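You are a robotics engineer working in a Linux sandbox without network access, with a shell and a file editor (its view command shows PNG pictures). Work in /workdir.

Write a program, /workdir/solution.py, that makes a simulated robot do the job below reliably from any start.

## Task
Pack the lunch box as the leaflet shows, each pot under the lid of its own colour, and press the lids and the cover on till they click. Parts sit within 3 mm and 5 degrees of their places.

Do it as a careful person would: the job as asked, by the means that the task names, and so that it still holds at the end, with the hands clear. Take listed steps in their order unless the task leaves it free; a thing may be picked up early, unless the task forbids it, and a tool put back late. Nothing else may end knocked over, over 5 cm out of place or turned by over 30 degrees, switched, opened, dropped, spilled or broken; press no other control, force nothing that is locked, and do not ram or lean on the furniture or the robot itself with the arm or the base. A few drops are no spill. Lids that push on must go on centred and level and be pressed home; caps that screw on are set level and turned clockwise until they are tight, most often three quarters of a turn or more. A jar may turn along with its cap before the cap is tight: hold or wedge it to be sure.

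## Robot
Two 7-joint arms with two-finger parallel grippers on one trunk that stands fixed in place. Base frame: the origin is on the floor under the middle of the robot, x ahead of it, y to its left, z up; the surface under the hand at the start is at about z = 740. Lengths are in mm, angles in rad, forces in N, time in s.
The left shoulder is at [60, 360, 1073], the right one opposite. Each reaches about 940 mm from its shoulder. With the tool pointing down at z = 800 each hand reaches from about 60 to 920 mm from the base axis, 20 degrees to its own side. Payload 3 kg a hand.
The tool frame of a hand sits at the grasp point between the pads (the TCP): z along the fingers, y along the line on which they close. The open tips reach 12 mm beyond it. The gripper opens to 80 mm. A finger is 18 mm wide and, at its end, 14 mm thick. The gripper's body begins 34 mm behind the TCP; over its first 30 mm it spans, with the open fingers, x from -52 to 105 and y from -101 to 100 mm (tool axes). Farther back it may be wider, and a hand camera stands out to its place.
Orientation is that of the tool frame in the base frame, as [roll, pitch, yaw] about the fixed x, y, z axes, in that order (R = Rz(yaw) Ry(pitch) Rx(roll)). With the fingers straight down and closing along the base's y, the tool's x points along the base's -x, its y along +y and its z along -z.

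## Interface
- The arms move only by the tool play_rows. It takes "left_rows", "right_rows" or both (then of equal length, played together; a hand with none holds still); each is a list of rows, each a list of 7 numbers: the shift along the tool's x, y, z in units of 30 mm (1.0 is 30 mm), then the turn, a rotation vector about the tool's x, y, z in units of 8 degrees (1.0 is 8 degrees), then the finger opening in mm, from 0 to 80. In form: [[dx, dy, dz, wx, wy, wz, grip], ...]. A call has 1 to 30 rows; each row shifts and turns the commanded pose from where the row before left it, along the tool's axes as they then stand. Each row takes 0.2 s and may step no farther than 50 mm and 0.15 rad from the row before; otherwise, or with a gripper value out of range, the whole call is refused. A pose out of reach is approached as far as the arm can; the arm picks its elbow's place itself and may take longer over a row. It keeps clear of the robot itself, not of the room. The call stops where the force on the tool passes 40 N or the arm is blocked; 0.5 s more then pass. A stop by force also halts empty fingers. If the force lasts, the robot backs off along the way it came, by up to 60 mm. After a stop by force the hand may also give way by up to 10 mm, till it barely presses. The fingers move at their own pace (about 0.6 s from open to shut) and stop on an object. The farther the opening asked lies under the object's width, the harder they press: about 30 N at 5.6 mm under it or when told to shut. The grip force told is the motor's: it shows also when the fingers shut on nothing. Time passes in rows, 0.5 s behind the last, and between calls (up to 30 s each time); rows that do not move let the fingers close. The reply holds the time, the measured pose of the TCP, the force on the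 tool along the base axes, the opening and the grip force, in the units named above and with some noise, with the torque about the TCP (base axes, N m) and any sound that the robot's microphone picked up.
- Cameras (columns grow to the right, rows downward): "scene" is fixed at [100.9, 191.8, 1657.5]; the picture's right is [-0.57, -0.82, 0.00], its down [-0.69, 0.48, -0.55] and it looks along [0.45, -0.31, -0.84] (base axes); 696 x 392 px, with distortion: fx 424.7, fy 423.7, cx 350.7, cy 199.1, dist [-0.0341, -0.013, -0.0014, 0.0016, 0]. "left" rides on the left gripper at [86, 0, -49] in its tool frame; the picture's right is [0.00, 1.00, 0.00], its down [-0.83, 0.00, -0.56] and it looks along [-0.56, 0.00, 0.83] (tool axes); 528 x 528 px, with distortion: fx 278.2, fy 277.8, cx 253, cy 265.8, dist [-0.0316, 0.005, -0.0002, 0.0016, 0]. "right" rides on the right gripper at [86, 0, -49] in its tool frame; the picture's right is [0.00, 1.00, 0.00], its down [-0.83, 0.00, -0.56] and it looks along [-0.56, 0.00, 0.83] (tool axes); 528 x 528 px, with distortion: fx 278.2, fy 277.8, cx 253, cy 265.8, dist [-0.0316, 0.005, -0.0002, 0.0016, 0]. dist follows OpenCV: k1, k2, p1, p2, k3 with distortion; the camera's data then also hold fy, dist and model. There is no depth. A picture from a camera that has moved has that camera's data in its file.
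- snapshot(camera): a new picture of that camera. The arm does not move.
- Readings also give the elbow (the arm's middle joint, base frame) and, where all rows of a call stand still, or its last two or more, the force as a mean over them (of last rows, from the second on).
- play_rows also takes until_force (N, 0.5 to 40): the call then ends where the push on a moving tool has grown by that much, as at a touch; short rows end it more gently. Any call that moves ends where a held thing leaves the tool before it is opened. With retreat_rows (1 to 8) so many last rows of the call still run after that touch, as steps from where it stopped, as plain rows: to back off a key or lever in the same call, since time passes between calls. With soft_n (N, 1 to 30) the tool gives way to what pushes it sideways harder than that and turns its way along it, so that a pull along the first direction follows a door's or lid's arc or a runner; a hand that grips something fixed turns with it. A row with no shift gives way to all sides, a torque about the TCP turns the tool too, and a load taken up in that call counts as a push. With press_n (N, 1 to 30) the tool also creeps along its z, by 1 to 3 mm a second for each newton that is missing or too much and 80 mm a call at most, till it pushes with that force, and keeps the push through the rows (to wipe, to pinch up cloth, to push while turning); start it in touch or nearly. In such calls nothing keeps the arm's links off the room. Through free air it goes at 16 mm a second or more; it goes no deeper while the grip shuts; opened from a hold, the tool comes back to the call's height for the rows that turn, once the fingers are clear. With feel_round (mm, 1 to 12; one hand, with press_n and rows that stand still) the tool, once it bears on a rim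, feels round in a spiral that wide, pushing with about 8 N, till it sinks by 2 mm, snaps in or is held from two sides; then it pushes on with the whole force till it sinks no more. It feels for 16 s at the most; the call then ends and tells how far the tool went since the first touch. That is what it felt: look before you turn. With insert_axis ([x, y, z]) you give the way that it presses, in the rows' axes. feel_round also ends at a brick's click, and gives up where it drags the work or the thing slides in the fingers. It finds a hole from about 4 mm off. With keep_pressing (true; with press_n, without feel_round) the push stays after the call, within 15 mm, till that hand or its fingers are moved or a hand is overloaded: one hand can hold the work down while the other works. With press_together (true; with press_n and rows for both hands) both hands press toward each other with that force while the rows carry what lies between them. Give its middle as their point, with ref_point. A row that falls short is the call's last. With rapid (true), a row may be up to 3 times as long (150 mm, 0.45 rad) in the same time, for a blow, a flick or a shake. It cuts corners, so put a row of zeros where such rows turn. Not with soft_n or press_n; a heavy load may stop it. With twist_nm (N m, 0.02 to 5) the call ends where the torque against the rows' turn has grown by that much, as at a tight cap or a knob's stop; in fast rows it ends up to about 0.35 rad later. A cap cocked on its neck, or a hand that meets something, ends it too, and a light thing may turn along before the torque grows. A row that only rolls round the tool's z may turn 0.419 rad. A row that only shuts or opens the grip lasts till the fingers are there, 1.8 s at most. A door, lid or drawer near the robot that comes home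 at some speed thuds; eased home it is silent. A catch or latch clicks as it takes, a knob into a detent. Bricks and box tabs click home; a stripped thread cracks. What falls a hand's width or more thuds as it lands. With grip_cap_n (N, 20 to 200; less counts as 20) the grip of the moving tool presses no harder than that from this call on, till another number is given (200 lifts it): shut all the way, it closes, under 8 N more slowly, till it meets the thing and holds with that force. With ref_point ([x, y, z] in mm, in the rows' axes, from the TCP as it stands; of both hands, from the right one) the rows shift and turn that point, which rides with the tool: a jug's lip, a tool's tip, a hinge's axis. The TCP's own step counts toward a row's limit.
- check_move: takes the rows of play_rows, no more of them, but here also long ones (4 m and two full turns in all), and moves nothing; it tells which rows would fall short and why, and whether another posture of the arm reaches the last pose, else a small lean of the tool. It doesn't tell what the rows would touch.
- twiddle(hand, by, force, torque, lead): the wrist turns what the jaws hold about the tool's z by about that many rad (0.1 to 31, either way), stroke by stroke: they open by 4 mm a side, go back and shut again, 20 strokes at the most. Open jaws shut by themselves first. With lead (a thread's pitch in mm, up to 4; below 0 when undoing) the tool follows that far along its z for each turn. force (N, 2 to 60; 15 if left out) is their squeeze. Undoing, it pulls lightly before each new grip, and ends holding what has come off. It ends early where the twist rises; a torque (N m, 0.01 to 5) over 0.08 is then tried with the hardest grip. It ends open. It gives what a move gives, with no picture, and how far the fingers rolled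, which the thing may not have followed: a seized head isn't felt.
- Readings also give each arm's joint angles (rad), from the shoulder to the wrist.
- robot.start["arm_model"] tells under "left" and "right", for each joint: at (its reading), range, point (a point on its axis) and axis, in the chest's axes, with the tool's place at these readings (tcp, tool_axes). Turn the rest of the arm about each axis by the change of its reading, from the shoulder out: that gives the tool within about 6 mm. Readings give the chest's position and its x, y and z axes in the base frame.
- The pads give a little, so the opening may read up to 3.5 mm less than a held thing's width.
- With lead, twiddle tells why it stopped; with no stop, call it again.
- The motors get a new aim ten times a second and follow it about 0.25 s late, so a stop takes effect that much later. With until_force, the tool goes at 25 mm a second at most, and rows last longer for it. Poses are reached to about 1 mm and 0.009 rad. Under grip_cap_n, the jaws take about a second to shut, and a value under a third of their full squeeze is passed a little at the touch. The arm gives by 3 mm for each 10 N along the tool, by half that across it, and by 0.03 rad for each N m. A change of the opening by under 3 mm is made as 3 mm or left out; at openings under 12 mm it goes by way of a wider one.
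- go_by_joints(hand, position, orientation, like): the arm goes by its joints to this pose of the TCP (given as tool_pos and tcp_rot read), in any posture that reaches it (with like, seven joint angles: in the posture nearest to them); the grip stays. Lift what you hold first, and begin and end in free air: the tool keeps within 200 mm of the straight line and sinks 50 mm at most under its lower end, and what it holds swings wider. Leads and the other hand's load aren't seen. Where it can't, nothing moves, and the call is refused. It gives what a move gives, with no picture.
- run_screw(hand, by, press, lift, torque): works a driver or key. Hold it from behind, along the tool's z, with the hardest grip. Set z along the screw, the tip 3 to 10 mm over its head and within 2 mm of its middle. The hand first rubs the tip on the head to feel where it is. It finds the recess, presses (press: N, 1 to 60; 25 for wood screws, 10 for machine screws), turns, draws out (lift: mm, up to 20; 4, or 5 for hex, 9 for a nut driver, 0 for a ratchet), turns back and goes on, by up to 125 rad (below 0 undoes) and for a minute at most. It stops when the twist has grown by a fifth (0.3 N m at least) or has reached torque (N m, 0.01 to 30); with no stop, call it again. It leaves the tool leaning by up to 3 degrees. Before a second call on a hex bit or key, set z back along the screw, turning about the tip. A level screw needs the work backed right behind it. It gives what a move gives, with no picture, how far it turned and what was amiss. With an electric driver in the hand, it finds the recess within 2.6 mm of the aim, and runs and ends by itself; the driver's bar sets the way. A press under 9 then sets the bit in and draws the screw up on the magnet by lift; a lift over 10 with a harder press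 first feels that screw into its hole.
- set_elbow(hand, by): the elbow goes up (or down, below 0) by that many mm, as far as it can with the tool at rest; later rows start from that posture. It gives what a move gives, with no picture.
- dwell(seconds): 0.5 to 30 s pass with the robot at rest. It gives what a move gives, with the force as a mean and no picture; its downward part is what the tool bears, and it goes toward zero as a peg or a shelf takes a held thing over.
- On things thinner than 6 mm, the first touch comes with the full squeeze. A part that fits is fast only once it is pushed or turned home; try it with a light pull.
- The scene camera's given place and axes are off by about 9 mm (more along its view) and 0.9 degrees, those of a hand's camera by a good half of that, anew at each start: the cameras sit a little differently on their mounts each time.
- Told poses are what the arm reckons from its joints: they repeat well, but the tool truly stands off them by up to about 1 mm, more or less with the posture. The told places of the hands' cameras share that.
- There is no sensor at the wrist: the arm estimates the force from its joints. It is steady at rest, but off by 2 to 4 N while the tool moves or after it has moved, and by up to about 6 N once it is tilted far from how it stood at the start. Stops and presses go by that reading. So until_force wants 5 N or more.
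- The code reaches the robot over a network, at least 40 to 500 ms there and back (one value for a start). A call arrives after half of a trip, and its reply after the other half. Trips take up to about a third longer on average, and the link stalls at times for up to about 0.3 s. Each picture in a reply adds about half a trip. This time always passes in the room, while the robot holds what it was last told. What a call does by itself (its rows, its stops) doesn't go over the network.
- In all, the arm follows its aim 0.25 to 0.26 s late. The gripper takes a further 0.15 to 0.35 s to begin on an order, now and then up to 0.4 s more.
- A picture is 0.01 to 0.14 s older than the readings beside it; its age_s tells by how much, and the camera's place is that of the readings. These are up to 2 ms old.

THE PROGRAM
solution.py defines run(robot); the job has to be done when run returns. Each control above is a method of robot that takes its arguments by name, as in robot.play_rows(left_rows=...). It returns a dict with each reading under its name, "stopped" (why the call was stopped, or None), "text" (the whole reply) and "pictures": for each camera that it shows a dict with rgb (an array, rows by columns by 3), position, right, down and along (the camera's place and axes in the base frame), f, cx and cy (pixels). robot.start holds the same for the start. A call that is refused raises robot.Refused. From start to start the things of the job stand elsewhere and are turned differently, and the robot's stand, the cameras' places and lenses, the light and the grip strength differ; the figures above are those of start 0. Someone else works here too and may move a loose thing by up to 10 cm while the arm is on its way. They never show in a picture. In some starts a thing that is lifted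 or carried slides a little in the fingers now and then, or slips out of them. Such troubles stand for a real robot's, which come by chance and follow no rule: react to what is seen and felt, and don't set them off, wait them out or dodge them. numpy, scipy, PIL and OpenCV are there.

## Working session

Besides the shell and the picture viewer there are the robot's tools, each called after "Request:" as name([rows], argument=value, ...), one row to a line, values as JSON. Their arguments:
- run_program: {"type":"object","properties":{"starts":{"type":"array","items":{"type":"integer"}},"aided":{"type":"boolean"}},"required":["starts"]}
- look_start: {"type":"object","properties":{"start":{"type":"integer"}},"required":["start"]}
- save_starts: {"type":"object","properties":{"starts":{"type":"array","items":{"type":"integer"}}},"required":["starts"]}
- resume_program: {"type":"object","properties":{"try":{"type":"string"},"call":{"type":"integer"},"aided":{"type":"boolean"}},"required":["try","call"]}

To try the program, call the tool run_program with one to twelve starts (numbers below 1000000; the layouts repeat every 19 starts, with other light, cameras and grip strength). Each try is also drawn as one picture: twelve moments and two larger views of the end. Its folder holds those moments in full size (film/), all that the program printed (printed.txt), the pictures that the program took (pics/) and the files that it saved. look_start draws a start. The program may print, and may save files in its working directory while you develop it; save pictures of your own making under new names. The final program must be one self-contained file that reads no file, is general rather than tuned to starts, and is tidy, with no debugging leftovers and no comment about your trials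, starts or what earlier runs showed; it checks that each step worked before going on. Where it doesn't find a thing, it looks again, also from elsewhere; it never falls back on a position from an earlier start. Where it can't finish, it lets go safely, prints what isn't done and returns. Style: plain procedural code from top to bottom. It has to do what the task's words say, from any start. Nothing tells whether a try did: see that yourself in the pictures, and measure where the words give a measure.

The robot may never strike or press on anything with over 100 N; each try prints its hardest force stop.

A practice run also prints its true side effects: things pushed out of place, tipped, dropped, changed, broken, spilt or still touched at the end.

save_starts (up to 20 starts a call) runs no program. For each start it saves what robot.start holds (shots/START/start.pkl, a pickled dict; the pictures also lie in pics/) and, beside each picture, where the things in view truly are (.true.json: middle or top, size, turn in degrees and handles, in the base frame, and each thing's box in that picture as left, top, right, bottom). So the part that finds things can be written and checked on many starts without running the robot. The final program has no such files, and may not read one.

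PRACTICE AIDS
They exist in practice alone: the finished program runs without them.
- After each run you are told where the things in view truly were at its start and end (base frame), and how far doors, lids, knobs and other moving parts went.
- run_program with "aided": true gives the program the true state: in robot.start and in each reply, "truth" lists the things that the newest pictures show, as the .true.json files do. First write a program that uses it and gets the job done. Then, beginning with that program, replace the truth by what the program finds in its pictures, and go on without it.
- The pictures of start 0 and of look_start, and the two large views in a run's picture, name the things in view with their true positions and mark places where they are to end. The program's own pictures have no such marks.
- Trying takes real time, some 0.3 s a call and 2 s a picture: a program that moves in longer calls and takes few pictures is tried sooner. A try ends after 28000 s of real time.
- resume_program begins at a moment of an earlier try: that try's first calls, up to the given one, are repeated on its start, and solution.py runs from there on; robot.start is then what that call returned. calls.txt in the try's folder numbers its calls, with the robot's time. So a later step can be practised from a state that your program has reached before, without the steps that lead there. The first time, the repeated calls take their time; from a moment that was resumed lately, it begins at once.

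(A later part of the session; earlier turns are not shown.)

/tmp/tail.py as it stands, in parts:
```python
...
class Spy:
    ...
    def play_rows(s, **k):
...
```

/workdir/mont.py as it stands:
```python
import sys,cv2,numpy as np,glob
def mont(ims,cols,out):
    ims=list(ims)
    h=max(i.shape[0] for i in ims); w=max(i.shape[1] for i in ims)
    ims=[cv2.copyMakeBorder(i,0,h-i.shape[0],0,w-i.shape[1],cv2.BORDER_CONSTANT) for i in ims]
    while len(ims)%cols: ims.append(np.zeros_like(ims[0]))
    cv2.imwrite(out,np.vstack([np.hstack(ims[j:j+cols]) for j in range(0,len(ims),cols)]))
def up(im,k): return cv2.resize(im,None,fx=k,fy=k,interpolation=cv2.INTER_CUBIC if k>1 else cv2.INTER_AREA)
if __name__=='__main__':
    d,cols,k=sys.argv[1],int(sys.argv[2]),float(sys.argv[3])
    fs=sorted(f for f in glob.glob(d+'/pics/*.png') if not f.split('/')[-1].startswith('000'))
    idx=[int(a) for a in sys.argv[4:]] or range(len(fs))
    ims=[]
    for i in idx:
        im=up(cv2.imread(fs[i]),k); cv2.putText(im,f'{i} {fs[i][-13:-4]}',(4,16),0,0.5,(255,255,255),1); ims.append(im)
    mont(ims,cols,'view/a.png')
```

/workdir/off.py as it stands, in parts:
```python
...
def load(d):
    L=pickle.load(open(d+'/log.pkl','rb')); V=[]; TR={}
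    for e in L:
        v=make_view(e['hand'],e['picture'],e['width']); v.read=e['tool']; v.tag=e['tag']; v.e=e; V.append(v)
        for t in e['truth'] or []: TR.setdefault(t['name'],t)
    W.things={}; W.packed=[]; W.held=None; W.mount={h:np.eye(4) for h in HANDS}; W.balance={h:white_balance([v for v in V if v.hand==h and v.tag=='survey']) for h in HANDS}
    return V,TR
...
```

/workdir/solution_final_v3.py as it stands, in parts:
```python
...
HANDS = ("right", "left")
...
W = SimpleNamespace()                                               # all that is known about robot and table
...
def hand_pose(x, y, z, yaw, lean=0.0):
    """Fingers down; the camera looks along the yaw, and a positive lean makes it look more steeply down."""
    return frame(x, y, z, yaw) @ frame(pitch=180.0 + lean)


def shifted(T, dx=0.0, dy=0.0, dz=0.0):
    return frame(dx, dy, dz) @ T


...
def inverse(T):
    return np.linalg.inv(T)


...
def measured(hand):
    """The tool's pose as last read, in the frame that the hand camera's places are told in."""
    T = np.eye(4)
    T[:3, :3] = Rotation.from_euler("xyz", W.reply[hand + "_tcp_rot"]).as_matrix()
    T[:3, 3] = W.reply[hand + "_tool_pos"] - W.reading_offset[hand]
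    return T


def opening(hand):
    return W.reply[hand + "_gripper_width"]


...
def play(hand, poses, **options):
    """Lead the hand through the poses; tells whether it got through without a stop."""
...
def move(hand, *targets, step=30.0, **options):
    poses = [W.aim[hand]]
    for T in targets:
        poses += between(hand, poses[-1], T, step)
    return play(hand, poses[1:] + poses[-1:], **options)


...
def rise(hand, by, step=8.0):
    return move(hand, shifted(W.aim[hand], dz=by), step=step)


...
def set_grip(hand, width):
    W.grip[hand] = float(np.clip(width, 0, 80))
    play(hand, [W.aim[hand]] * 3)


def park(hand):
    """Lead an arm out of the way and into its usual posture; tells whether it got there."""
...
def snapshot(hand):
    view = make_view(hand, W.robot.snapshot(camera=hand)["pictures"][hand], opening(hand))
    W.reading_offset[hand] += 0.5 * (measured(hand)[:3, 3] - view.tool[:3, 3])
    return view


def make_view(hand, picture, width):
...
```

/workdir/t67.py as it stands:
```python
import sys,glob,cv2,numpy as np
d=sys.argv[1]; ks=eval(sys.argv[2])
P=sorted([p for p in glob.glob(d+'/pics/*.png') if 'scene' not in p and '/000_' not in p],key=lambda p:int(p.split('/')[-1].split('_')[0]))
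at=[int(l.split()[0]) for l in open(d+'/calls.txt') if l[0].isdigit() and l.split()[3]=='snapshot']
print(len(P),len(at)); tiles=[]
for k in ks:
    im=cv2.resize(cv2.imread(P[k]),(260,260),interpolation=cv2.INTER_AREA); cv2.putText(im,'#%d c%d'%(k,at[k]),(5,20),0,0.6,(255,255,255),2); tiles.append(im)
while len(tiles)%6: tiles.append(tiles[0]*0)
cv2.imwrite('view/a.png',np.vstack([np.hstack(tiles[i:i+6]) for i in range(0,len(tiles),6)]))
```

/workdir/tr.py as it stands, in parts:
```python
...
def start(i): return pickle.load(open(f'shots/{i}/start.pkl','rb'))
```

```bash
cd /workdir && python3 t67.py runs/043_start226 "range(51,65)"; sed -n 322,476p runs/043_start226/calls.txt | awk '{printf "%s:%s:%s  ", $1,$2,substr($4,1,4)} END{print ""}'
```

```text
65 65
322:563.2:play  323:563.4:snap  324:564.9:play  325:566.4:play  326:567.8:play  327:569.2:play  328:571.4:play  329:573.0:play  330:575.0:play  331:580.5:play  332:580.6:snap  333:582.1:play  334:583.6:play  335:585.0:play  336:586.5:play  337:588.3:play  338:590.0:play  339:592.0:play  340:598.2:play  341:599.3:play  342:599.4:snap  343:600.9:play  344:602.4:play  345:603.8:play  346:605.0:play  347:606.5:play  348:608.1:play  349:610.2:play  350:612.4:play  351:612.6:snap  352:614.1:play  353:615.5:play  354:617.0:play  355:618.2:play  356:620.3:play  357:621.8:play  358:623.8:play  359:630.7:play  360:630.8:snap  361:632.3:play  362:633.8:play  363:635.2:play  364:636.7:play  365:637.9:play  366:640.0:play  367:641.5:play  368:643.5:play  369:645.7:play  370:645.9:snap  371:647.4:play  372:648.9:play  373:650.3:play  374:651.5:play  375:653.1:play  376:655.2:play  377:656.5:play  378:661.9:play  379:663.1:play  380:664.1:play  381:665.6:play  382:668.5:play  383:670.7:play  384:672.8:play  385:674.3:play  386:675.9:play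  387:676.1:snap  388:677.6:play  389:679.1:play  390:680.7:play  391:682.4:play  392:683.8:play  393:686.0:play  394:692.3:play  395:693.5:go_b  396:698.5:play  397:700.8:play  398:700.9:snap  399:702.4:play  400:703.9:play  401:705.3:play  402:706.7:play  403:708.2:play  404:709.8:play  405:711.8:play  406:713.1:play  407:714.3:play  408:715.6:play  409:716.6:play  410:718.1:play  411:721.0:play  412:722.2:play  413:724.2:play  414:730.9:play  415:731.7:play  416:732.5:go_b  417:737.1:play  418:739.4:play  419:739.5:snap  420:741.0:play  421:742.5:play  422:743.9:play  423:745.6:play  424:747.5:play  425:749.1:play  426:751.4:play  427:751.7:snap  428:753.3:play  429:754.8:play  430:756.2:play  431:757.8:play  432:759.9:play  433:761.6:play  434:763.8:play  435:771.3:play  436:772.2:go_b  437:777.4:play  438:779.7:play  439:779.8:snap  440:781.6:play  441:785.7:play  442:786.7:play  443:789.6:play  444:791.4:play  445:797.9:play  446:798.8:go_b  447:803.6:play  448:805.8:play  449:806.0:snap  450:807.5:play  451:809.0:play  452:810.4:play  453:811.8:play  454:814.0:play  455:815.6:play  456:817.6:play  457:818.0:snap  458:819.5:play  459:821.0:play  460:822.4:play  461:823.9:play  462:826.0:play  463:827.6:play  464:829.7:play  465:838.0:play  466:838.8:go_b  467:843.9:play  468:846.1:play  469:846.2:snap  470:848.0:play  471:850.9:play  472:851.9:play  473:854.8:play  474:856.6:play  475:862.9:play  476:863.7:go_b  
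```

View /workdir/view/a.png

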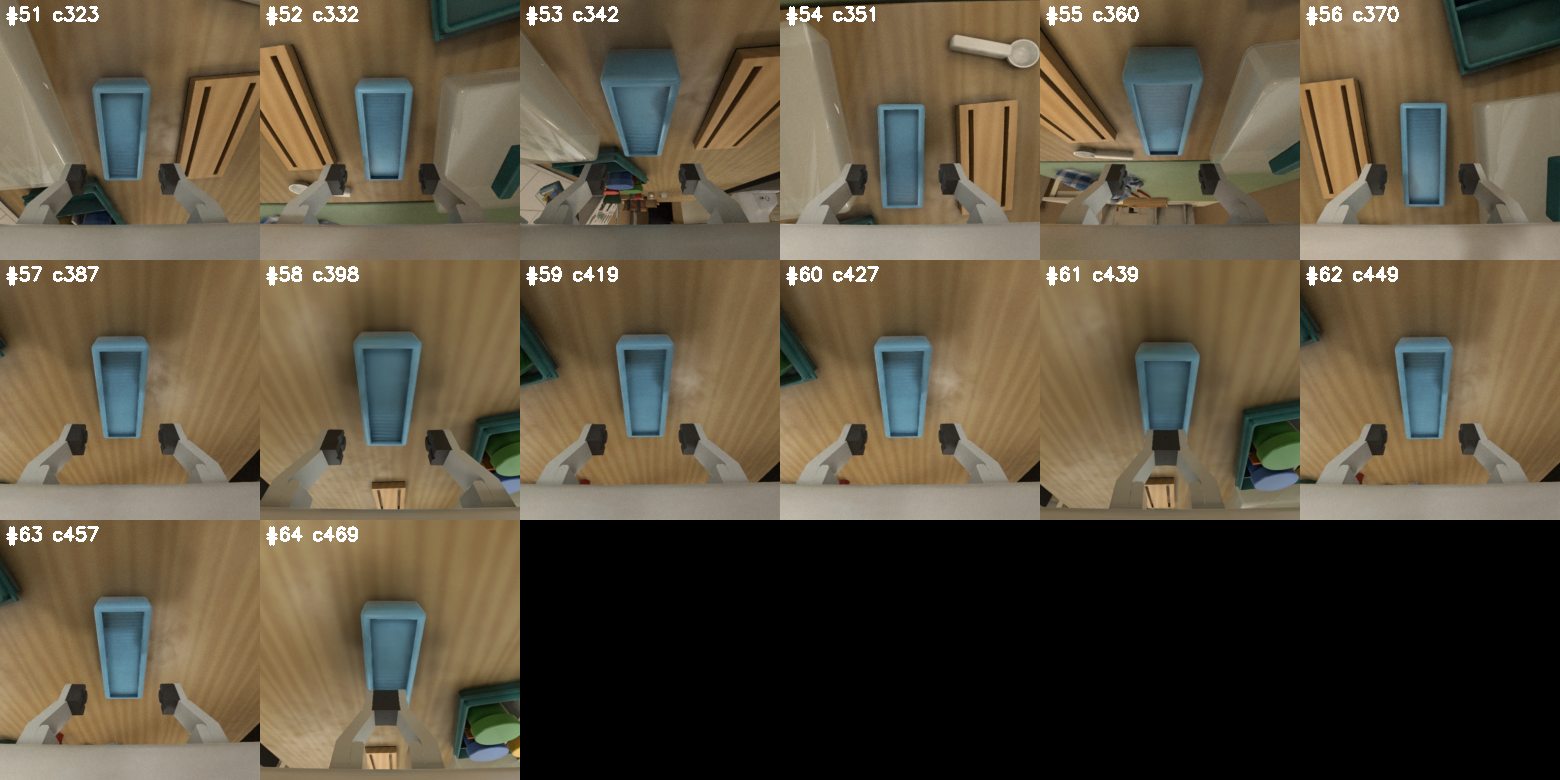

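```bash
cd /workdir && cat > solution.py <<'EOF'
import numpy as np
def run(robot):
    print(robot.start["text"])
    def rows(*r):
        q = robot.play_rows(right_rows=list(r))
        print(q["t"], q["right_tool_pos"], q["right_gripper_width"], q["right_gripper_force"], q["stopped"])
    for _ in range(3):
        rows([0,0,0,0,0,0,0],[0,0,0,0,0,0,0])
    for _ in range(3):
        rows(*[[0,0,0,0,0,0,59]]*3)
        rows(*[[0,0,0,0,0,0,0]]*3)
    for dz in (1,1,1,1,2,2):
        rows([0,0,0,0,0,0,59],[0,0,0,0,0,0,59],[0,0,0,0,0,0,59],[0,0,dz/30,0,0,0,59],[0,0,0,0,0,0,59])
        rows(*[[0,0,0,0,0,0,0]]*3)
EOF
```

```text
(no output)
```

Request:
resume_program(try="043_start226", call=328)

```text
start 226: the program ran to its end; ended at 607 s after 21 calls; force stops 0; side effects: lb ice is still touched; picture: runs/044_start226/film.png
truly, at the start (base frame, mm): lunch box middle [686.0, -180.0, 753.0], turned -76.0 degrees; white divider middle [477.0, -362.0, 760.0], turned -87.0 degrees; orange divider middle [519.0, -359.0, 760.0], turned -87.0 degrees; red pot middle [428.0, -117.0, 761.0], turned -77.0 degrees; yellow pot middle [517.0, -123.0, 761.0], turned 179.0 degrees; green pot middle [532.0, 94.0, 761.0], turned -95.0 degrees; blue pot middle [459.0, 10.0, 761.0], turned 124.0 degrees; ice pack middle [604.0, -375.0, 757.0], turned -2.0 degrees; picnic spoon middle [495.0, -490.0, 746.0], turned 79.0 degrees; red lid middle [573.0, 2.0, 746.0], turned 13.0 degrees; yellow lid middle [733.0, -12.0, 746.0], turned -81.0 degrees; green lid middle [489.0, -230.0, 746.0], turned -139.0 degrees; blue lid middle [656.0, 94.0, 746.0], turned 62.0 degrees; lunch box cover middle [737.0, -409.0, 768.0], turned -84.0 degrees; crank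 grip middle [650.0, 183.0, 758.0], turned -90.0 degrees; dome nut middle [592.0, 235.0, 751.0], turned -90.0 degrees
truly, at the end (base frame, mm): lunch box middle [687.0, -180.0, 753.0], turned -76.0 degrees; white divider middle [681.0, -154.0, 760.0], turned -76.0 degrees; orange divider middle [681.0, -154.0, 760.0], turned -166.0 degrees; red pot middle [702.0, -116.0, 765.0], turned -72.0 degrees; yellow pot middle [718.0, -179.0, 765.0], turned 163.0 degrees; green pot middle [642.0, -130.0, 765.0], turned -125.0 degrees; blue pot middle [658.0, -194.0, 765.0], turned 89.0 degrees; ice pack middle [604.0, -375.0, 757.0], turned -2.0 degrees; picnic spoon middle [495.0, -490.0, 746.0], turned 79.0 degrees; red lid middle [702.0, -116.0, 783.0], turned -12.0 degrees; yellow lid middle [718.0, -179.0, 783.0], turned -99.0 degrees; green lid middle [642.0, -130.0, 783.0], turned -139.0 degrees; blue lid middle [658.0, -194.0, 783.0], turned 44.0 degrees; lunch box cover middle [737.0, -409.0, 768.0], turned -84.0 degrees; slotted block middle [498.0, -360.0, 746.0], turned -87.0 degrees; thumb nut middle [530.0, 360.0, 746.0], turned -90.0 degrees
t: 571.4
left_tool_pos: [380.2, 560.5, 1020.3]
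left_tcp_rot: [3.14, 0.002, 3.138]
left_force: [0.6, 1.3, 0.5]
left_mean force: [0.56, 1.39, 0.51]
left_ft_torque: [-0.08, 0.18, -0.05]
left_gripper_width: 80.1
left_gripper_force: 0.0
left_joint angles: [-0.227, -0.487, -0.332, 2.676, -0.19, 0.934, -0.414]
left_elbow: [-23.0, 368.1, 1389.0]
right_tool_pos: [603.5, -375.8, 782.2]
right_tcp_rot: [3.135, -0.002, -1.606]
right_force: [-0.7, 0.8, 0.4]
right_mean force: [-0.58, 0.58, 0.36]
right_ft_torque: [-0.08, 0.0, 0.09]
right_gripper_width: 43.3
right_gripper_force: 36.9
right_joint angles: [0.237, 0.531, -0.239, 2.208, 0.281, 0.438, -1.761]
right_elbow: [287.0, -324.9, 1304.9]
right joints allow a turn about the tool's z of: [4.363, -2.793]
chest position: [0.0, -0.0, 1073.0]
chest axes: [[1.0, 0.0, 0.0], [0.0, 1.0, 0.0], [0.0, 0.0, 1.0]]
572.4 [603.5, -375.8, 782.2] 43.3 36.9 None
573.4 [603.5, -375.8, 782.2] 43.3 36.8 None
574.5 [603.5, -375.8, 782.2] 43.3 36.6 None
576.1 [603.5, -375.8, 782.2] 59.4 0.1 None
577.9 [603.5, -375.8, 782.2] 43.3 36.9 None
579.6 [603.5, -375.8, 782.2] 59.4 0.0 None
581.0 [603.5, -375.8, 782.2] 43.3 36.8 None
582.6 [603.5, -375.8, 782.2] 59.4 0.0 None
584.8 [603.6, -375.8, 782.2] 43.3 36.6 None
586.8 [603.8, -375.9, 781.2] 59.4 0.0 None
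588.4 [603.8, -375.9, 781.3] 43.3 36.4 None
590.5 [603.7, -375.6, 780.1] 59.4 0.0 None
592.3 [603.7, -375.6, 780.1] 46.4 37.0 None
594.3 [603.6, -376.0, 779.2] 59.4 0.1 None
596.0 [603.6, -376.0, 779.2] 46.4 37.0 None
598.0 [603.6, -375.3, 777.9] 59.4 0.0 None
599.6 [603.6, -375.3, 777.8] 46.4 37.1 None
601.5 [603.4, -375.3, 775.8] 59.4 0.1 None
603.6 [603.0, -375.6, 775.9] 46.4 36.4 None
605.6 [603.0, -375.7, 773.8] 59.4 0.0 None
607.3 [603.0, -375.7, 773.9] 46.6 37.1 None
```

```bash
cd /workdir && cp solution_final_v3.py solution.py; cat >> solution.py <<'EOF'


def run(robot):
    W.robot, W.reply, W.hand, W.held, W.snapped, W.failed = robot, robot.start, "right", None, False, []
    W.reading_offset = {hand: np.zeros(3) for hand in HANDS}
    W.aim = {hand: measured(hand) for hand in HANDS}
    W.grip = {"right": 59.0, "left": 80}
    np.set_printoptions(precision=2, suppress=True)
    def cmp(hand):
        v = make_view(hand, robot.snapshot(camera=hand)["pictures"][hand], opening(hand))
        print(hand, "read", measured(hand)[:3, 3], "camera", v.tool[:3, 3], "diff", measured(hand)[:3, 3] - v.tool[:3, 3], "aim", W.aim[hand][:3, 3])
    cmp("right"); cmp("left")
    set_grip("right", 59)
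    rise("right", 80); cmp("right")
    for hand, spots in (("right", ((600, -560), (500, -200), (480, 0))), ("left", ((480, 0), (560, 90)))):
        for x, y in spots:
            move(hand, hand_pose(x, y, 900, 0)); set_grip(hand, 30)
            move(hand, hand_pose(x, y, 762, 0)); cmp(hand)
            for k in range(16):
                play(hand, [shifted(W.aim[hand], dz=-1)] * 3)
                f = W.reply[hand + "_force"]
                print("   ", round(measured(hand)[2, 3], 1), round(W.aim[hand][2, 3], 1), f)
                if abs(f[2]) > 7: break
            cmp(hand)
            rise(hand, 150)
        park(hand)
EOF
```

```text
(no output)
```

Request:
resume_program(try="043_start226", call=328)

```text
start 226: the program ran to its end; ended at 724 s after 101 calls; force stops 0; side effects: none; picture: runs/045_start226/film.png
truly, at the start (base frame, mm): lunch box middle [686.0, -180.0, 753.0], turned -76.0 degrees; white divider middle [477.0, -362.0, 760.0], turned -87.0 degrees; orange divider middle [519.0, -359.0, 760.0], turned -87.0 degrees; red pot middle [428.0, -117.0, 761.0], turned -77.0 degrees; yellow pot middle [517.0, -123.0, 761.0], turned 179.0 degrees; green pot middle [532.0, 94.0, 761.0], turned -95.0 degrees; blue pot middle [459.0, 10.0, 761.0], turned 124.0 degrees; ice pack middle [604.0, -375.0, 757.0], turned -2.0 degrees; picnic spoon middle [495.0, -490.0, 746.0], turned 79.0 degrees; red lid middle [573.0, 2.0, 746.0], turned 13.0 degrees; yellow lid middle [733.0, -12.0, 746.0], turned -81.0 degrees; green lid middle [489.0, -230.0, 746.0], turned -139.0 degrees; blue lid middle [656.0, 94.0, 746.0], turned 62.0 degrees; lunch box cover middle [737.0, -409.0, 768.0], turned -84.0 degrees; crank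 grip middle [650.0, 183.0, 758.0], turned -90.0 degrees; dome nut middle [592.0, 235.0, 751.0], turned -90.0 degrees
truly, at the end (base frame, mm): lunch box middle [687.0, -180.0, 753.0], turned -76.0 degrees; white divider middle [681.0, -154.0, 760.0], turned -76.0 degrees; orange divider middle [681.0, -154.0, 760.0], turned -166.0 degrees; red pot middle [702.0, -116.0, 765.0], turned -72.0 degrees; yellow pot middle [718.0, -179.0, 765.0], turned 163.0 degrees; green pot middle [642.0, -130.0, 765.0], turned -125.0 degrees; blue pot middle [658.0, -194.0, 765.0], turned 89.0 degrees; ice pack middle [604.0, -376.0, 757.0], turned -2.0 degrees; picnic spoon middle [495.0, -490.0, 746.0], turned 79.0 degrees; red lid middle [702.0, -116.0, 783.0], turned -12.0 degrees; yellow lid middle [718.0, -179.0, 783.0], turned -99.0 degrees; green lid middle [642.0, -130.0, 783.0], turned -139.0 degrees; blue lid middle [658.0, -194.0, 783.0], turned 44.0 degrees; lunch box cover middle [737.0, -409.0, 768.0], turned -84.0 degrees; napkin middle [423.0, -699.0, 759.0], its own corners [[512.0, -659.0, 741.0], [508.0, -757.0, 744.0], [405.0, -792.0, 741.0], [366.0, -588.0, 743.0]], 25% lying open; slotted block middle [498.0, -360.0, 746.0], turned -87.0 degrees
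. -560.  750.]
right read [ 498.8 -200.1  762. ] camera [ 498.66 -200.74  759.39] diff [0.14 0.64 2.61] aim [ 500. -200.  762.]
    761.2 761.0 [0.4, 0.9, 0.5]
    760.2 760.0 [0.0, 0.7, 0.6]
    759.5 759.0 [0.4, 0.6, 0.4]
    758.3 758.0 [-0.3, 0.7, 0.5]
    757.3 757.0 [-0.3, 1.2, 0.4]
    756.3 756.0 [-0.1, 1.2, 0.6]
    755.2 755.0 [-0.3, 1.0, 0.9]
    754.1 754.0 [-1.2, 0.6, 1.0]
    753.0 753.0 [-0.8, 0.6, 0.7]
    752.2 752.0 [-0.9, 0.5, 0.4]
    752.1 751.0 [-1.4, 0.8, 2.9]
    752.1 750.0 [-2.3, 0.6, 6.0]
    752.1 749.0 [-3.2, 0.1, 8.9]
right read [ 498.8 -200.1  752.1] camera [ 498.31 -200.55  749.2 ] diff [0.49 0.45 2.9 ] aim [ 500. -200.  749.]
right read [478.    0.3 761.7] camera [477.6   -0.17 758.95] diff [0.4  0.47 2.75] aim [480.   0. 762.]
    761.0 761.0 [0.4, 0.2, 0.1]
    760.0 760.0 [0.1, -0.2, 0.0]
    759.1 759.0 [0.2, 0.2, 0.3]
    757.8 758.0 [0.4, 0.6, 0.1]
    756.9 757.0 [0.3, 0.5, -0.3]
    756.0 756.0 [0.5, 1.0, -0.3]
    755.0 755.0 [0.5, 1.1, -0.5]
    754.0 754.0 [-0.2, 0.8, -0.5]
    753.3 753.0 [0.2, 0.5, -0.6]
    752.2 752.0 [0.3, 0.9, -0.6]
    752.0 751.0 [0.4, 0.8, 2.0]
    752.0 750.0 [-0.7, 0.0, 5.0]
    752.0 749.0 [-0.6, 0.1, 4.9]
    752.0 748.0 [-1.5, -0.7, 7.3]
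right read [477.8   0.5 752. ] camera [477.53  -0.14 748.93] diff [0.27 0.64 3.07] aim [480.   0. 748.]
left read [479.3   1.1 761.9] camera [479.02   0.43 762.02] diff [ 0.28  0.67 -0.12] aim [480.   0. 762.]
    760.4 761.0 [0.1, 0.4, 1.5]
    759.5 760.0 [0.0, 0.5, 1.4]
    758.5 759.0 [0.2, 0.9, 1.4]
    757.7 758.0 [0.4, 0.9, 1.0]
    756.3 757.0 [0.6, 1.4, 1.4]
    755.6 756.0 [1.1, 0.8, 1.8]
    754.6 755.0 [0.6, 0.8, 1.5]
    753.6 754.0 [1.0, 0.7, 2.0]
    752.5 753.0 [2.0, 0.3, 2.0]
    752.3 752.0 [1.8, 0.9, 4.2]
    752.3 751.0 [0.8, 1.9, 7.5]
left read [479.3   1.1 752.3] camera [479.08   0.35 752.34] diff [ 0.22  0.75 -0.04] aim [480.   0. 751.]
left read [559.5  91.1 762. ] camera [559.13  90.34 761.83] diff [0.37 0.76 0.17] aim [560.  90. 762.]
    760.7 761.0 [1.1, 0.2, 1.2]
    759.9 760.0 [1.0, 0.3, 1.7]
    758.8 759.0 [0.4, 0.7, 1.6]
    758.0 758.0 [0.5, 1.0, 2.0]
    756.9 757.0 [-0.2, 0.9, 1.7]
    756.1 756.0 [0.0, 0.1, 1.1]
    754.6 755.0 [-0.7, -0.3, 0.9]
    753.7 754.0 [-0.7, 0.1, 0.8]
    752.4 753.0 [-0.4, 0.1, 1.7]
    752.2 752.0 [-0.3, 0.0, 3.9]
    752.2 751.0 [-1.4, 0.6, 7.0]
    752.1 750.0 [-2.2, 1.2, 9.4]
left read [559.5  91.2 752.1] camera [559.27  90.23 752.22] diff [ 0.23  0.97 -0.12] aim [560.  90. 750.]
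```

```bash
cd /workdir && cp solution_final_v3.py solution.py; head -30 runs/045_start226/printed.txt; ls shots | wc -l; cat > t71.py <<'EOF'
from off import *
import os
for d in sorted(glob.glob('shots/*'),key=lambda p:int(p.split('/')[-1])):
    s=pickle.load(open(d+'/start.pkl','rb')); out=[]
    for h in HANDS:
        v=make_view(h,s['pictures'][h],80)
        T=np.eye(4); T[:3,:3]=Rotation.from_euler('xyz',s[h+'_tcp_rot']).as_matrix(); T[:3,3]=s[h+'_tool_pos']
        E=inverse(v.tool)@T
        out.append('%s %s %s'%(h,T[:3,3]-v.tool[:3,3],np.degrees(Rotation.from_matrix(E[:3,:3]).as_rotvec())))
    print(d,*out)
EOF
python3 t71.py; cat dev_tail.py | head -80
```

```text
right read [ 603.5 -375.8  782.2] camera [ 603.37 -376.62  779.37] diff [0.13 0.82 2.83] aim [ 603.5 -375.8  782.2]
left read [ 380.2  560.5 1020.3] camera [ 379.94  560.12 1020.14] diff [0.26 0.38 0.16] aim [ 380.2  560.5 1020.3]
right read [ 602.6 -375.9  861.7] camera [ 602.41 -376.4   858.81] diff [0.19 0.5  2.89] aim [ 603.5 -375.8  862.2]
right read [ 599.3 -559.4  760.8] camera [ 599.2  -559.86  757.88] diff [0.1  0.46 2.92] aim [ 600. -560.  762.]
    759.9 761.0 [-0.3, 0.4, 0.4]
    759.1 760.0 [-0.2, 0.5, 0.3]
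    758.0 759.0 [-0.4, 0.4, 0.7]
    757.1 758.0 [-0.4, 1.0, 0.9]
    756.2 757.0 [-0.2, 1.1, 0.5]
    755.1 756.0 [0.0, 0.9, 1.1]
    754.0 755.0 [0.0, 0.9, 0.9]
    753.2 754.0 [0.1, 0.6, 0.9]
    752.2 753.0 [0.3, 0.3, 1.1]
    752.0 752.0 [0.1, 0.9, 3.4]
    752.0 751.0 [-0.8, 1.1, 6.2]
    752.0 750.0 [-1.6, 1.6, 8.3]
right read [ 599.6 -559.6  752. ] camera [ 599.15 -560.27  749.1 ] diff [0.45 0.67 2.9 ] aim [ 600. -560.  750.]
right read [ 498.8 -200.1  762. ] camera [ 498.66 -200.74  759.39] diff [0.14 0.64 2.61] aim [ 500. -200.  762.]
    761.2 761.0 [0.4, 0.9, 0.5]
    760.2 760.0 [0.0, 0.7, 0.6]
    759.5 759.0 [0.4, 0.6, 0.4]
    758.3 758.0 [-0.3, 0.7, 0.5]
    757.3 757.0 [-0.3, 1.2, 0.4]
    756.3 756.0 [-0.1, 1.2, 0.6]
    755.2 755.0 [-0.3, 1.0, 0.9]
    754.1 754.0 [-1.2, 0.6, 1.0]
    753.0 753.0 [-0.8, 0.6, 0.7]
    752.2 752.0 [-0.9, 0.5, 0.4]
    752.1 751.0 [-1.4, 0.8, 2.9]
    752.1 750.0 [-2.3, 0.6, 6.0]
19
shots/0 right [-0.95  0.01 -0.12] [-0.02 -0.05  0.04] left [-0.82 -0.07  0.14] [ 0.01 -0.1   0.08]
shots/1 right [0.01 0.48 0.11] [ 0.02 -0.01 -0.02] left [0.13 0.57 0.16] [-0.04 -0.04 -0.  ]
shots/2 right [-0.23  1.04  0.22] [-0.09 -0.08  0.04] left [-0.01  0.72  0.18] [-0.03  0.02  0.1 ]
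shots/3 right [0.42 0.78 0.24] [-0.02 -0.03 -0.06] left [ 0.23  0.24 -0.28] [-0.   -0.03 -0.05]
shots/4 right [-0.07 -0.98  0.15] [ 0.07 -0.03 -0.03] left [-0.17 -0.82  0.05] [ 0.03 -0.03  0.05]
shots/5 right [ 0.45  0.63 -0.16] [ 0.01  0.06 -0.06] left [ 0.42  0.8  -0.05] [-0.    0.1  -0.04]
shots/6 right [-0.09 -0.51 -0.09] [ 0.05 -0.01 -0.04] left [ 0.05 -0.67 -0.09] [-0.01 -0.05 -0.06]
shots/7 right [-0.19  0.62 -0.11] [ 0.   -0.01  0.07] left [0.02 0.67 0.11] [-0.11 -0.03  0.03]
shots/8 right [ 0.5  -0.33  0.21] [ 0.11 -0.    0.06] left [ 0.68 -0.54  0.14] [ 0.04 -0.09  0.08]
shots/9 right [-0.23  0.64 -0.04] [-0.02 -0.07  0.02] left [0.22 0.89 0.04] [ 0.01 -0.03 -0.01]
shots/10 right [ 0.29  0.41 -0.22] [-0.01  0.02  0.08] left [ 0.29  0.2  -0.12] [0.06 0.01 0.14]
shots/11 right [ 0.04 -0.16 -0.13] [0.   0.07 0.06] left [-0.62 -0.26 -0.13] [-0.02  0.02  0.03]
shots/12 right [-0.36 -0.45  0.27] [-0.01 -0.05 -0.01] left [-0.82 -0.4  -0.03] [-0.01  0.02 -0.05]
shots/13 right [ 0.41 -0.06 -0.2 ] [-0.   -0.02 -0.04] left [ 0.1  -0.26  0.11] [ 0.09 -0.   -0.02]
shots/14 right [-0.14  0.64 -0.26] [-0.02  0.04 -0.06] left [-0.23  0.63 -0.38] [ 0.01 -0.02 -0.11]
shots/15 right [ 0.73 -0.29 -0.23] [0.03 0.09 0.09] left [ 0.54 -0.18 -0.21] [0.02 0.07 0.02]
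shots/16 right [-0.66  0.43 -0.01] [ 0.   -0.04 -0.1 ] left [-0.65  0.34 -0.01] [-0.01  0.05 -0.1 ]
shots/17 right [0.39 0.55 0.09] [-0.02  0.01  0.06] left [1.26 0.42 0.5 ] [-0.04  0.04  0.03]
shots/18 right [-0.51 -0.49  0.28] [-0.05 -0.1   0.1 ] left [-0.58 -0.09  0.04] [-0.08 -0.03  0.06]


# ================================================================ development logging
import pickle, sys, time, copy, traceback
np.set_printoptions(precision=2, suppress=True, linewidth=200)
DEV = open('dev.txt', 'w')
def dev(*a): print(*a, file=DEV, flush=True)
LOG = []; TRUTH = {}; STATES = {}; PENDING = []; CONFIG = dict(drops=lambda rng: [], last='cover', go_on=True)
TN = {'box': 'lunch box', 'cover': 'lunch box cover', 'spoon': 'picnic spoon'}
def state():
    return copy.deepcopy({k: v for k, v in vars(W).items() if k not in ('robot', 'reply', 'clutter')})
def tpose(name):
    t = TRUTH.get(TN.get(name, name))
    if t is None: return None
    return frame(*t['centre'][:2], t['centre'][2], t['yaw'] + (90 if name in ('ice pack', 'spoon') else 0))
def ttilt(name): return TRUTH.get(TN.get(name, name), {}).get('tilt', 0)
def terr(name, T):
    t = tpose(name)
    return 'err None' if t is None else 'err %s tilt %.0f/%.0f' % ((apply(T, (0, 0, KIT[name].size[2] / 2)) - t[:3, 3]).round(1), tilt(T), ttilt(name))
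def xyt(T): return np.r_[T[:3, 3], heading(T)]
def callers():
    return '>'.join(reversed([f.name for f in traceback.extract_stack()[-9:-2][::-1] if f.name not in ('play', 'run', '_run', 'snapshot', '<module>', '<genexpr>', 'wrapped', '<dictcomp>', '_run_module_as_main', '_run_code', 'main')][:3]))
class Spy:
    def __init__(s, robot):
        s.r = robot; s.n = 0; s.start = robot.start; s.Refused = robot.Refused
        s.rng = np.random.default_rng(int(robot.start['pictures']['scene']['rgb'].sum()) if 'scene' in robot.start['pictures'] else 0)
    def play_rows(s, **k):
        if s.n > CONFIG.get('limit', 1400) and not getattr(s, 'over', 0): s.over = 1; CONFIG['go_on'] = False; raise Trouble('too long')
        h = 'left' if 'left_rows' in k else 'right'; rows = k[h + '_rows']; drop = False
        if W.held and W.held.name in PENDING and callers().startswith('sight_seat>travel') and sum(np.hypot(*r[:2]) for r in rows) > 1.5:
            PENDING.remove(W.held.name); i = int(s.rng.integers(0, 3) if CONFIG.get('early') else s.rng.integers(max(0, len(rows) - 9), max(1, len(rows) - 2))); drop = True
            k[h + '_rows'] = rows[:i] + [r[:6] + [min(80.0, W.held.width + 25)] for r in (rows[i:] + [[0.0] * 7] * 3)[:3]]
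            dev('DROP', W.held.name, i, len(rows))
        r = s.r.play_rows(**k); s.n += 1
        if drop: r = dict(r, stopped='the held thing left the tool')
        extra = [l[:130] for l in r['text'].split('\n') if not l.startswith(('left_', 'right_', 't:', 'chest', 'truth')) and 'allow a turn' not in l and not l.startswith('stops so')]
        dev(f"  [{s.n}] {callers()} {h[0]} n={len(k[h+'_rows'])} pos {np.array(r[h+'_tool_pos'])} F {np.array(r[h+'_force'])} w {r[h+'_gripper_width']} {r[h+'_gripper_force']} q {np.array(r[h+'_joint angles'][:3])}", *extra)
        if 'left the tool' in str(r['stopped']) and not drop: dev('SLIP', W.held and W.held.name)
        STATES[s.n] = state()
        return r
    def go_by_joints(s, **k):
        h = k['hand']; before = W.reply[h + '_joint angles']; t = W.reply['t']
        try: r = s.r.go_by_joints(**k); s.n += 1
        except s.Refused as e: dev('REFUSED', e); raise
        dev(f"  [{s.n}] JOINTS {callers()} {h} {np.array(before)} -> {np.array(r[h + '_joint angles'])} {r[h + '_tool_pos']} {r['t'] - t:.1f}s {r['stopped']}")
        return r
    def snapshot(s, **k):
        r = s.r.snapshot(**k); s.n += 1; h = k['camera']
        for t in r.get('truth') or []: TRUTH[t['name']] = t
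        LOG.append(dict(hand=h, n=s.n, tag=callers(), picture=r['pictures'][h], tool=measured(h), width=opening(h), truth=r.get('truth'), state=state()))
        dev(f"  [{s.n}] PIC {len(LOG)-1} {callers()}")
        return r
_spot, _approach, _check, _run, _search, _pack, _hand_over = spot, approach, check_hold, run, search, pack, hand_over
def spot(view, name):
    old = W.things[name]; ok = _spot(view, name); T = W.things[name]
    dev('SPOT', name, ok, '%.2f/%d' % support([view], name, T), 'change', xyt(inverse(old) @ T).round(1), terr(name, T))
    return ok
def check_hold(view):
    old = W.held.pose; _check(view); T = view.tool @ W.held.pose
    dev('HOLD', W.held.name, xyt(inverse(old) @ W.held.pose).round(1), '%.2f/%d' % support([view], W.held.name, T), terr(W.held.name, T))
def approach(name, way):
    dev('TAKE', name, way.hand, way.kind, 'cost %.0f slant %.0f/%.0f w %.0f' % (way.cost, slant(way.grasp), slant(way.start @ way.grasp), way.width), xyt(way.start).round(), 'PASS' if way.second is not None else '')
    return _approach(name, way)
def search(name):
    t0 = time.process_time(); n = len(LOG)
    try: _search(name)
    except Trouble: dev('NOT FOUND', name, n, TRUTH.get(TN.get(name, name), {}).get('centre'), ttilt(name)); raise
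    T = W.things[name]
    dev('FOUND', name, 'pics %d-%d' % (n, len(LOG) - 1), xyt(T).round(), terr(name, T), 'in box' if in_box(T) else '', '%.0fs' % (time.process_time() - t0))
def hand_over(second):
    giver = W.held.hand; _hand_over(second); dev('HANDED', W.held.hand != giver)
def pack(name):
    if STEPS.index(name) > STEPS.index(CONFIG['last']): return
    try:
        if name in FLIPS and name not in W.packed: flip(name, FLIPS.pop(name))
        if name in LEANS and name not in W.packed: LEANS.remove(name); lean_it(name)
        _pack(name)
    except Trouble as t:
        dev('TROUBLE', t)
        if not CONFIG['go_on'] or W.held: raise
```

Request:
save_starts(starts=[226,197,207,218,228,225,194,200])

```text
shots/226: start.pkl, pics/000_scene.true.json, pics/000_right.true.json, pics/000_left.true.json
shots/197: start.pkl, pics/000_scene.true.json, pics/000_right.true.json, pics/000_left.true.json
shots/207: start.pkl, pics/000_scene.true.json, pics/000_right.true.json, pics/000_left.true.json
shots/218: start.pkl, pics/000_scene.true.json, pics/000_right.true.json, pics/000_left.true.json
shots/228: start.pkl, pics/000_scene.true.json, pics/000_right.true.json, pics/000_left.true.json
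shots/225: start.pkl, pics/000_scene.true.json, pics/000_right.true.json, pics/000_left.true.json
shots/194: start.pkl, pics/000_scene.true.json, pics/000_right.true.json, pics/000_left.true.json
shots/200: start.pkl, pics/000_scene.true.json, pics/000_right.true.json, pics/000_left.true.json
```

```bash
cd /workdir && python3 t71.py | tail -8; cat runs/043_start226/pics/000_right.json; echo; ls runs/043_start226/pics | head -8; cat runs/043_start226/pics/$(ls runs/043_start226/pics | grep 'right.json' | sed -n 20p)
```

```text
shots/194 right [ 0.6  -0.19  0.07] [-0.1  -0.   -0.06] left [ 0.34 -0.59  0.17] [-0.   -0.05  0.03]
shots/197 right [-0.52  0.18 -0.24] [-0.08  0.03  0.03] left [-0.41  0.49 -0.12] [-0.11  0.02  0.08]
shots/200 right [ 0.15 -0.65 -0.29] [-0.03  0.06  0.09] left [ 0.35 -0.5   0.01] [-0.11  0.06  0.07]
shots/207 right [0.6  0.4  0.17] [-0.03 -0.12  0.06] left [0.61 0.11 0.09] [-0.07 -0.12 -0.01]
shots/218 right [ 0.53 -0.16 -0.24] [-0.02  0.07  0.13] left [ 0.26  0.06 -0.06] [-0.04  0.04  0.07]
shots/225 right [-0.49  0.39 -0.29] [-0.08 -0.01  0.08] left [-0.5   0.36 -0.11] [-0.08  0.    0.04]
shots/226 right [0.29 0.8  2.75] [ 0.03  0.01 -0.1 ] left [0.19 0.69 0.09] [ 0.04  0.01 -0.1 ]
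shots/228 right [-0.52 -0.05 -0.25] [-0.05 -0.1  -0.06] left [-0.84  0.27 -0.39] [ 0.05 -0.07 -0.02]
{"position": [485.1, -319.6, 1112.5], "right": [0.0012, 1.0, -0.0001], "down": [0.8281, -0.0009, 0.5606], "along": [0.5606, -0.0007, -0.8281], "f": 278.2, "cx": 253.0, "cy": 265.8, "fy": 277.8, "dist": [-0.0316, 0.005, -0.0002, 0.0016, 0], "model": "radial", "age_s": 0.041}
000_left.json
000_left.png
000_right.json
000_right.png
000_scene.json
000_scene.png
006_left.json
006_left.png
{"position": [641.0, -255.2, 906.6], "right": [-0.8571, 0.5152, -0.0013], "down": [0.4231, 0.7053, 0.5688], "along": [0.294, 0.487, -0.8224], "f": 278.2, "cx": 253.0, "cy": 265.8, "fy": 277.8, "dist": [-0.0316, 0.005, -0.0002, 0.0016, 0], "model": "radial", "age_s": 0.017}
```

```bash
cd /workdir && cat > t72.py <<'EOF'
from off import *
import json,os
rows=[]
for d in sorted(glob.glob('runs/0[2-4]*_start*')):
    P=sorted([p for p in glob.glob(d+'/pics/*.json') if 'scene' not in p and '/000_' not in p and 'true' not in p],key=lambda p:int(p.split('/')[-1].split('_')[0]))
    if len(P)<45: continue
    o=[]
    for k,h,want in ((0,'left',(540,200,1020)),(5,'right',(540,-450,1020))):
        j=json.load(open(P[k])); j['rgb']=None
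        o.append(make_view(h,j,80).tool[:3,3]-want)
    rows.append((d,np.array(o)))
A=np.array([r[1] for r in rows]); med=np.median(A,0); print(len(rows),med,A.std(0))
for d,o in rows:
    if abs(o-med).max()>1.8: print(d,(o-med).ravel())
for d in sorted(glob.glob('runs/036_start*'))[:6]:
    L=pickle.load(open(d+'/log.pkl','rb'))
    for h in HANDS:
        R=[]
        for e in L:
            if e['hand']==h:
                v=make_view(h,e['picture'],80); g=e['tool'][:3,3]+e['state']['reading_offset'][h]-v.tool[:3,3]
                R.append(np.column_stack([np.eye(3)[:,:2],v.tool[:3,:3],g]))
        R=np.vstack(R); x=np.linalg.lstsq(R[:,:5],R[:,5],rcond=None)[0]; r=(R[:,5]-R[:,:5]@x).reshape(-1,3); n=len(r)//2
        print(d[-3:],h,len(r),x,'sd',r.std(0),'max',abs(r).max(0),'drift',r[n:].mean(0)-r[:n].mean(0))
EOF
python3 t72.py
```

```text
165 [[ 0.04 -0.04  0.23]
 [-0.13  0.02 -0.05]] [[0.6  0.58 0.41]
 [0.66 0.62 0.42]]
runs/025_start107 [ 0.72  0.28 -0.01  2.12 -0.23 -0.27]
runs/033_start141 [ 0.28  1.4  -2.44  0.47  0.78  0.32]
runs/038_start186 [-0.14 -1.13  0.14  0.16 -0.51 -2.63]
runs/039_start201 [-0.26  1.83 -0.17 -0.01  0.9   0.04]
runs/043_start226 [-0.03 -0.53 -0.44 -1.67 -0.31 -2.71]
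158 right 63 [ 0.32 -0.48  0.07  0.01  0.17] sd [0.2  0.25 0.31] max [0.51 0.8  1.01] drift [ 0.03  0.04 -0.01]
158 left 26 [ 0.29 -0.59  0.09 -0.06  0.14] sd [0.19 0.24 0.19] max [0.37 0.72 0.41] drift [ 0.03  0.14 -0.11]
159 right 82 [ 0.51  0.53  0.1  -0.04  0.07] sd [0.16 0.2  0.19] max [0.46 0.76 0.6 ] drift [-0.05  0.04  0.03]
159 left 13 [ 0.55  0.36  0.01 -0.    0.17] sd [0.14 0.25 0.29] max [0.23 0.54 0.56] drift [-0.03 -0.11 -0.21]
160 right 72 [ 0.5  -0.41  0.07  0.02  0.02] sd [0.17 0.15 0.17] max [0.5  0.31 0.49] drift [-0.06 -0.02 -0.07]
160 left 16 [ 0.41 -0.52  0.01 -0.05  0.16] sd [0.15 0.2  0.17] max [0.35 0.47 0.3 ] drift [ 0.02  0.03 -0.15]
161 right 78 [0.62 0.22 0.04 0.01 0.08] sd [0.17 0.22 0.19] max [0.44 0.6  0.52] drift [-0.06  0.    0.06]
161 left 17 [ 0.63  0.11  0.02 -0.01  0.16] sd [0.2  0.15 0.25] max [0.43 0.29 0.68] drift [-0.    0.05 -0.25]
162 right 73 [-0.51  0.39  0.02  0.    0.1 ] sd [0.18 0.19 0.2 ] max [0.49 0.51 0.68] drift [ 0.01 -0.05 -0.07]
162 left 12 [-0.45  0.36  0.12 -0.05  0.12] sd [0.11 0.17 0.24] max [0.19 0.3  0.52] drift [ 0.09 -0.    0.03]
163 right 73 [-0.54 -0.29  0.07 -0.02  0.18] sd [0.17 0.2  0.24] max [0.78 0.69 0.81] drift [-0.08  0.01 -0.03]
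163 left 13 [-0.6  -0.17  0.01 -0.    0.2 ] sd [0.13 0.2  0.19] max [0.2  0.41 0.39] drift [-0.17 -0.08  0.21]
```

```bash
cd /workdir && python3 t67.py runs/043_start218 "[28,29,30,31,36,39,40,41,46,49,50,51,56,59,60,61,66,69,70,71,72,83,84,89]"; sed -n '/^10[0-9] /,/^260 /p' runs/043_start218/calls.txt | awk '{printf "%s:%s:%s  ", $1,$2,substr($4,1,4)} END{print ""}'; cp view/a.png view/b.png; python3 t67.py runs/043_start228 "[21,22,27,30,31,32,41,42,47,50,51,52,57,60,61,62,63,64]"
```

```text
117 117
100:216.8:play  101:217.2:snap  102:219.9:play  103:221.6:play  104:223.3:play  105:224.9:play  106:226.6:play  107:228.3:play  108:229.9:play  109:236.8:play  110:239.1:play  111:240.9:play  112:243.6:play  113:245.1:play  114:246.6:play  115:246.9:snap  116:250.3:play  117:251.6:play  118:251.9:snap  119:253.8:play  120:255.5:play  121:257.3:play  122:259.5:play  123:261.8:play  124:263.2:play  125:266.3:play  126:266.7:snap  127:270.9:play  128:272.6:play  129:274.3:play  130:276.0:play  131:282.8:play  132:284.9:play  133:286.8:play  134:289.2:play  135:290.7:play  136:292.4:play  137:292.7:snap  138:295.7:play  139:296.9:play  140:297.3:snap  141:299.1:play  142:300.9:play  143:302.5:play  144:304.9:play  145:307.1:play  146:308.6:play  147:310.6:play  148:312.1:play  149:316.6:play  150:316.9:snap  151:320.6:play  152:320.9:snap  153:324.6:play  154:325.0:snap  155:334.4:play  156:336.2:play  157:336.6:snap  158:338.6:play  159:339.9:play  160:340.3:snap  161:341.7:play  162:345.8:play  163:346.2:snap  164:349.8:play  165:350.2:snap  166:352.3:play  167:353.5:play  168:353.9:snap  169:355.4:play  170:359.4:play  171:359.8:snap  172:373.1:play  173:374.6:play  174:375.0:snap  175:376.8:play  176:378.5:play  177:380.4:play  178:382.8:play  179:384.8:play  180:386.9:play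  181:388.8:play  182:393.0:play  183:393.4:snap  184:397.1:play  185:397.4:snap  186:401.1:play  187:401.5:snap  188:410.8:play  189:412.6:play  190:413.0:snap  191:415.1:play  192:416.3:play  193:416.7:snap  194:418.1:play  195:422.2:play  196:422.6:snap  197:426.2:play  198:426.6:snap  199:428.6:play  200:429.9:play  201:430.3:snap  202:431.7:play  203:435.8:play  204:436.2:snap  205:448.9:play  206:450.4:play  207:450.7:snap  208:452.6:play  209:454.3:play  210:456.2:play  211:458.0:play  212:459.7:play  213:461.8:play  214:463.7:play  215:467.9:play  216:468.3:snap  217:472.0:play  218:472.4:snap  219:476.0:play  220:476.4:snap  221:485.6:play  222:487.5:play  223:487.8:snap  224:489.9:play  225:491.1:play  226:491.5:snap  227:493.0:play  228:497.0:play  229:497.4:snap  230:501.1:play  231:501.4:snap  232:503.5:play  233:504.8:play  234:505.1:snap  235:506.6:play  236:510.6:play  237:511.0:snap  238:523.9:play  239:525.4:play  240:525.8:snap  241:527.6:play  242:529.3:play  243:531.2:play  244:533.0:play  245:535.0:play  246:537.0:play  247:538.9:play  248:543.2:play  249:543.5:snap  250:547.2:play  251:547.5:snap  252:551.2:play  253:551.6:snap  254:560.5:play  255:566.3:go_b  256:571.2:play  257:573.4:play  258:573.8:snap  259:575.9:play  260:577.1:play  
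101 101
```

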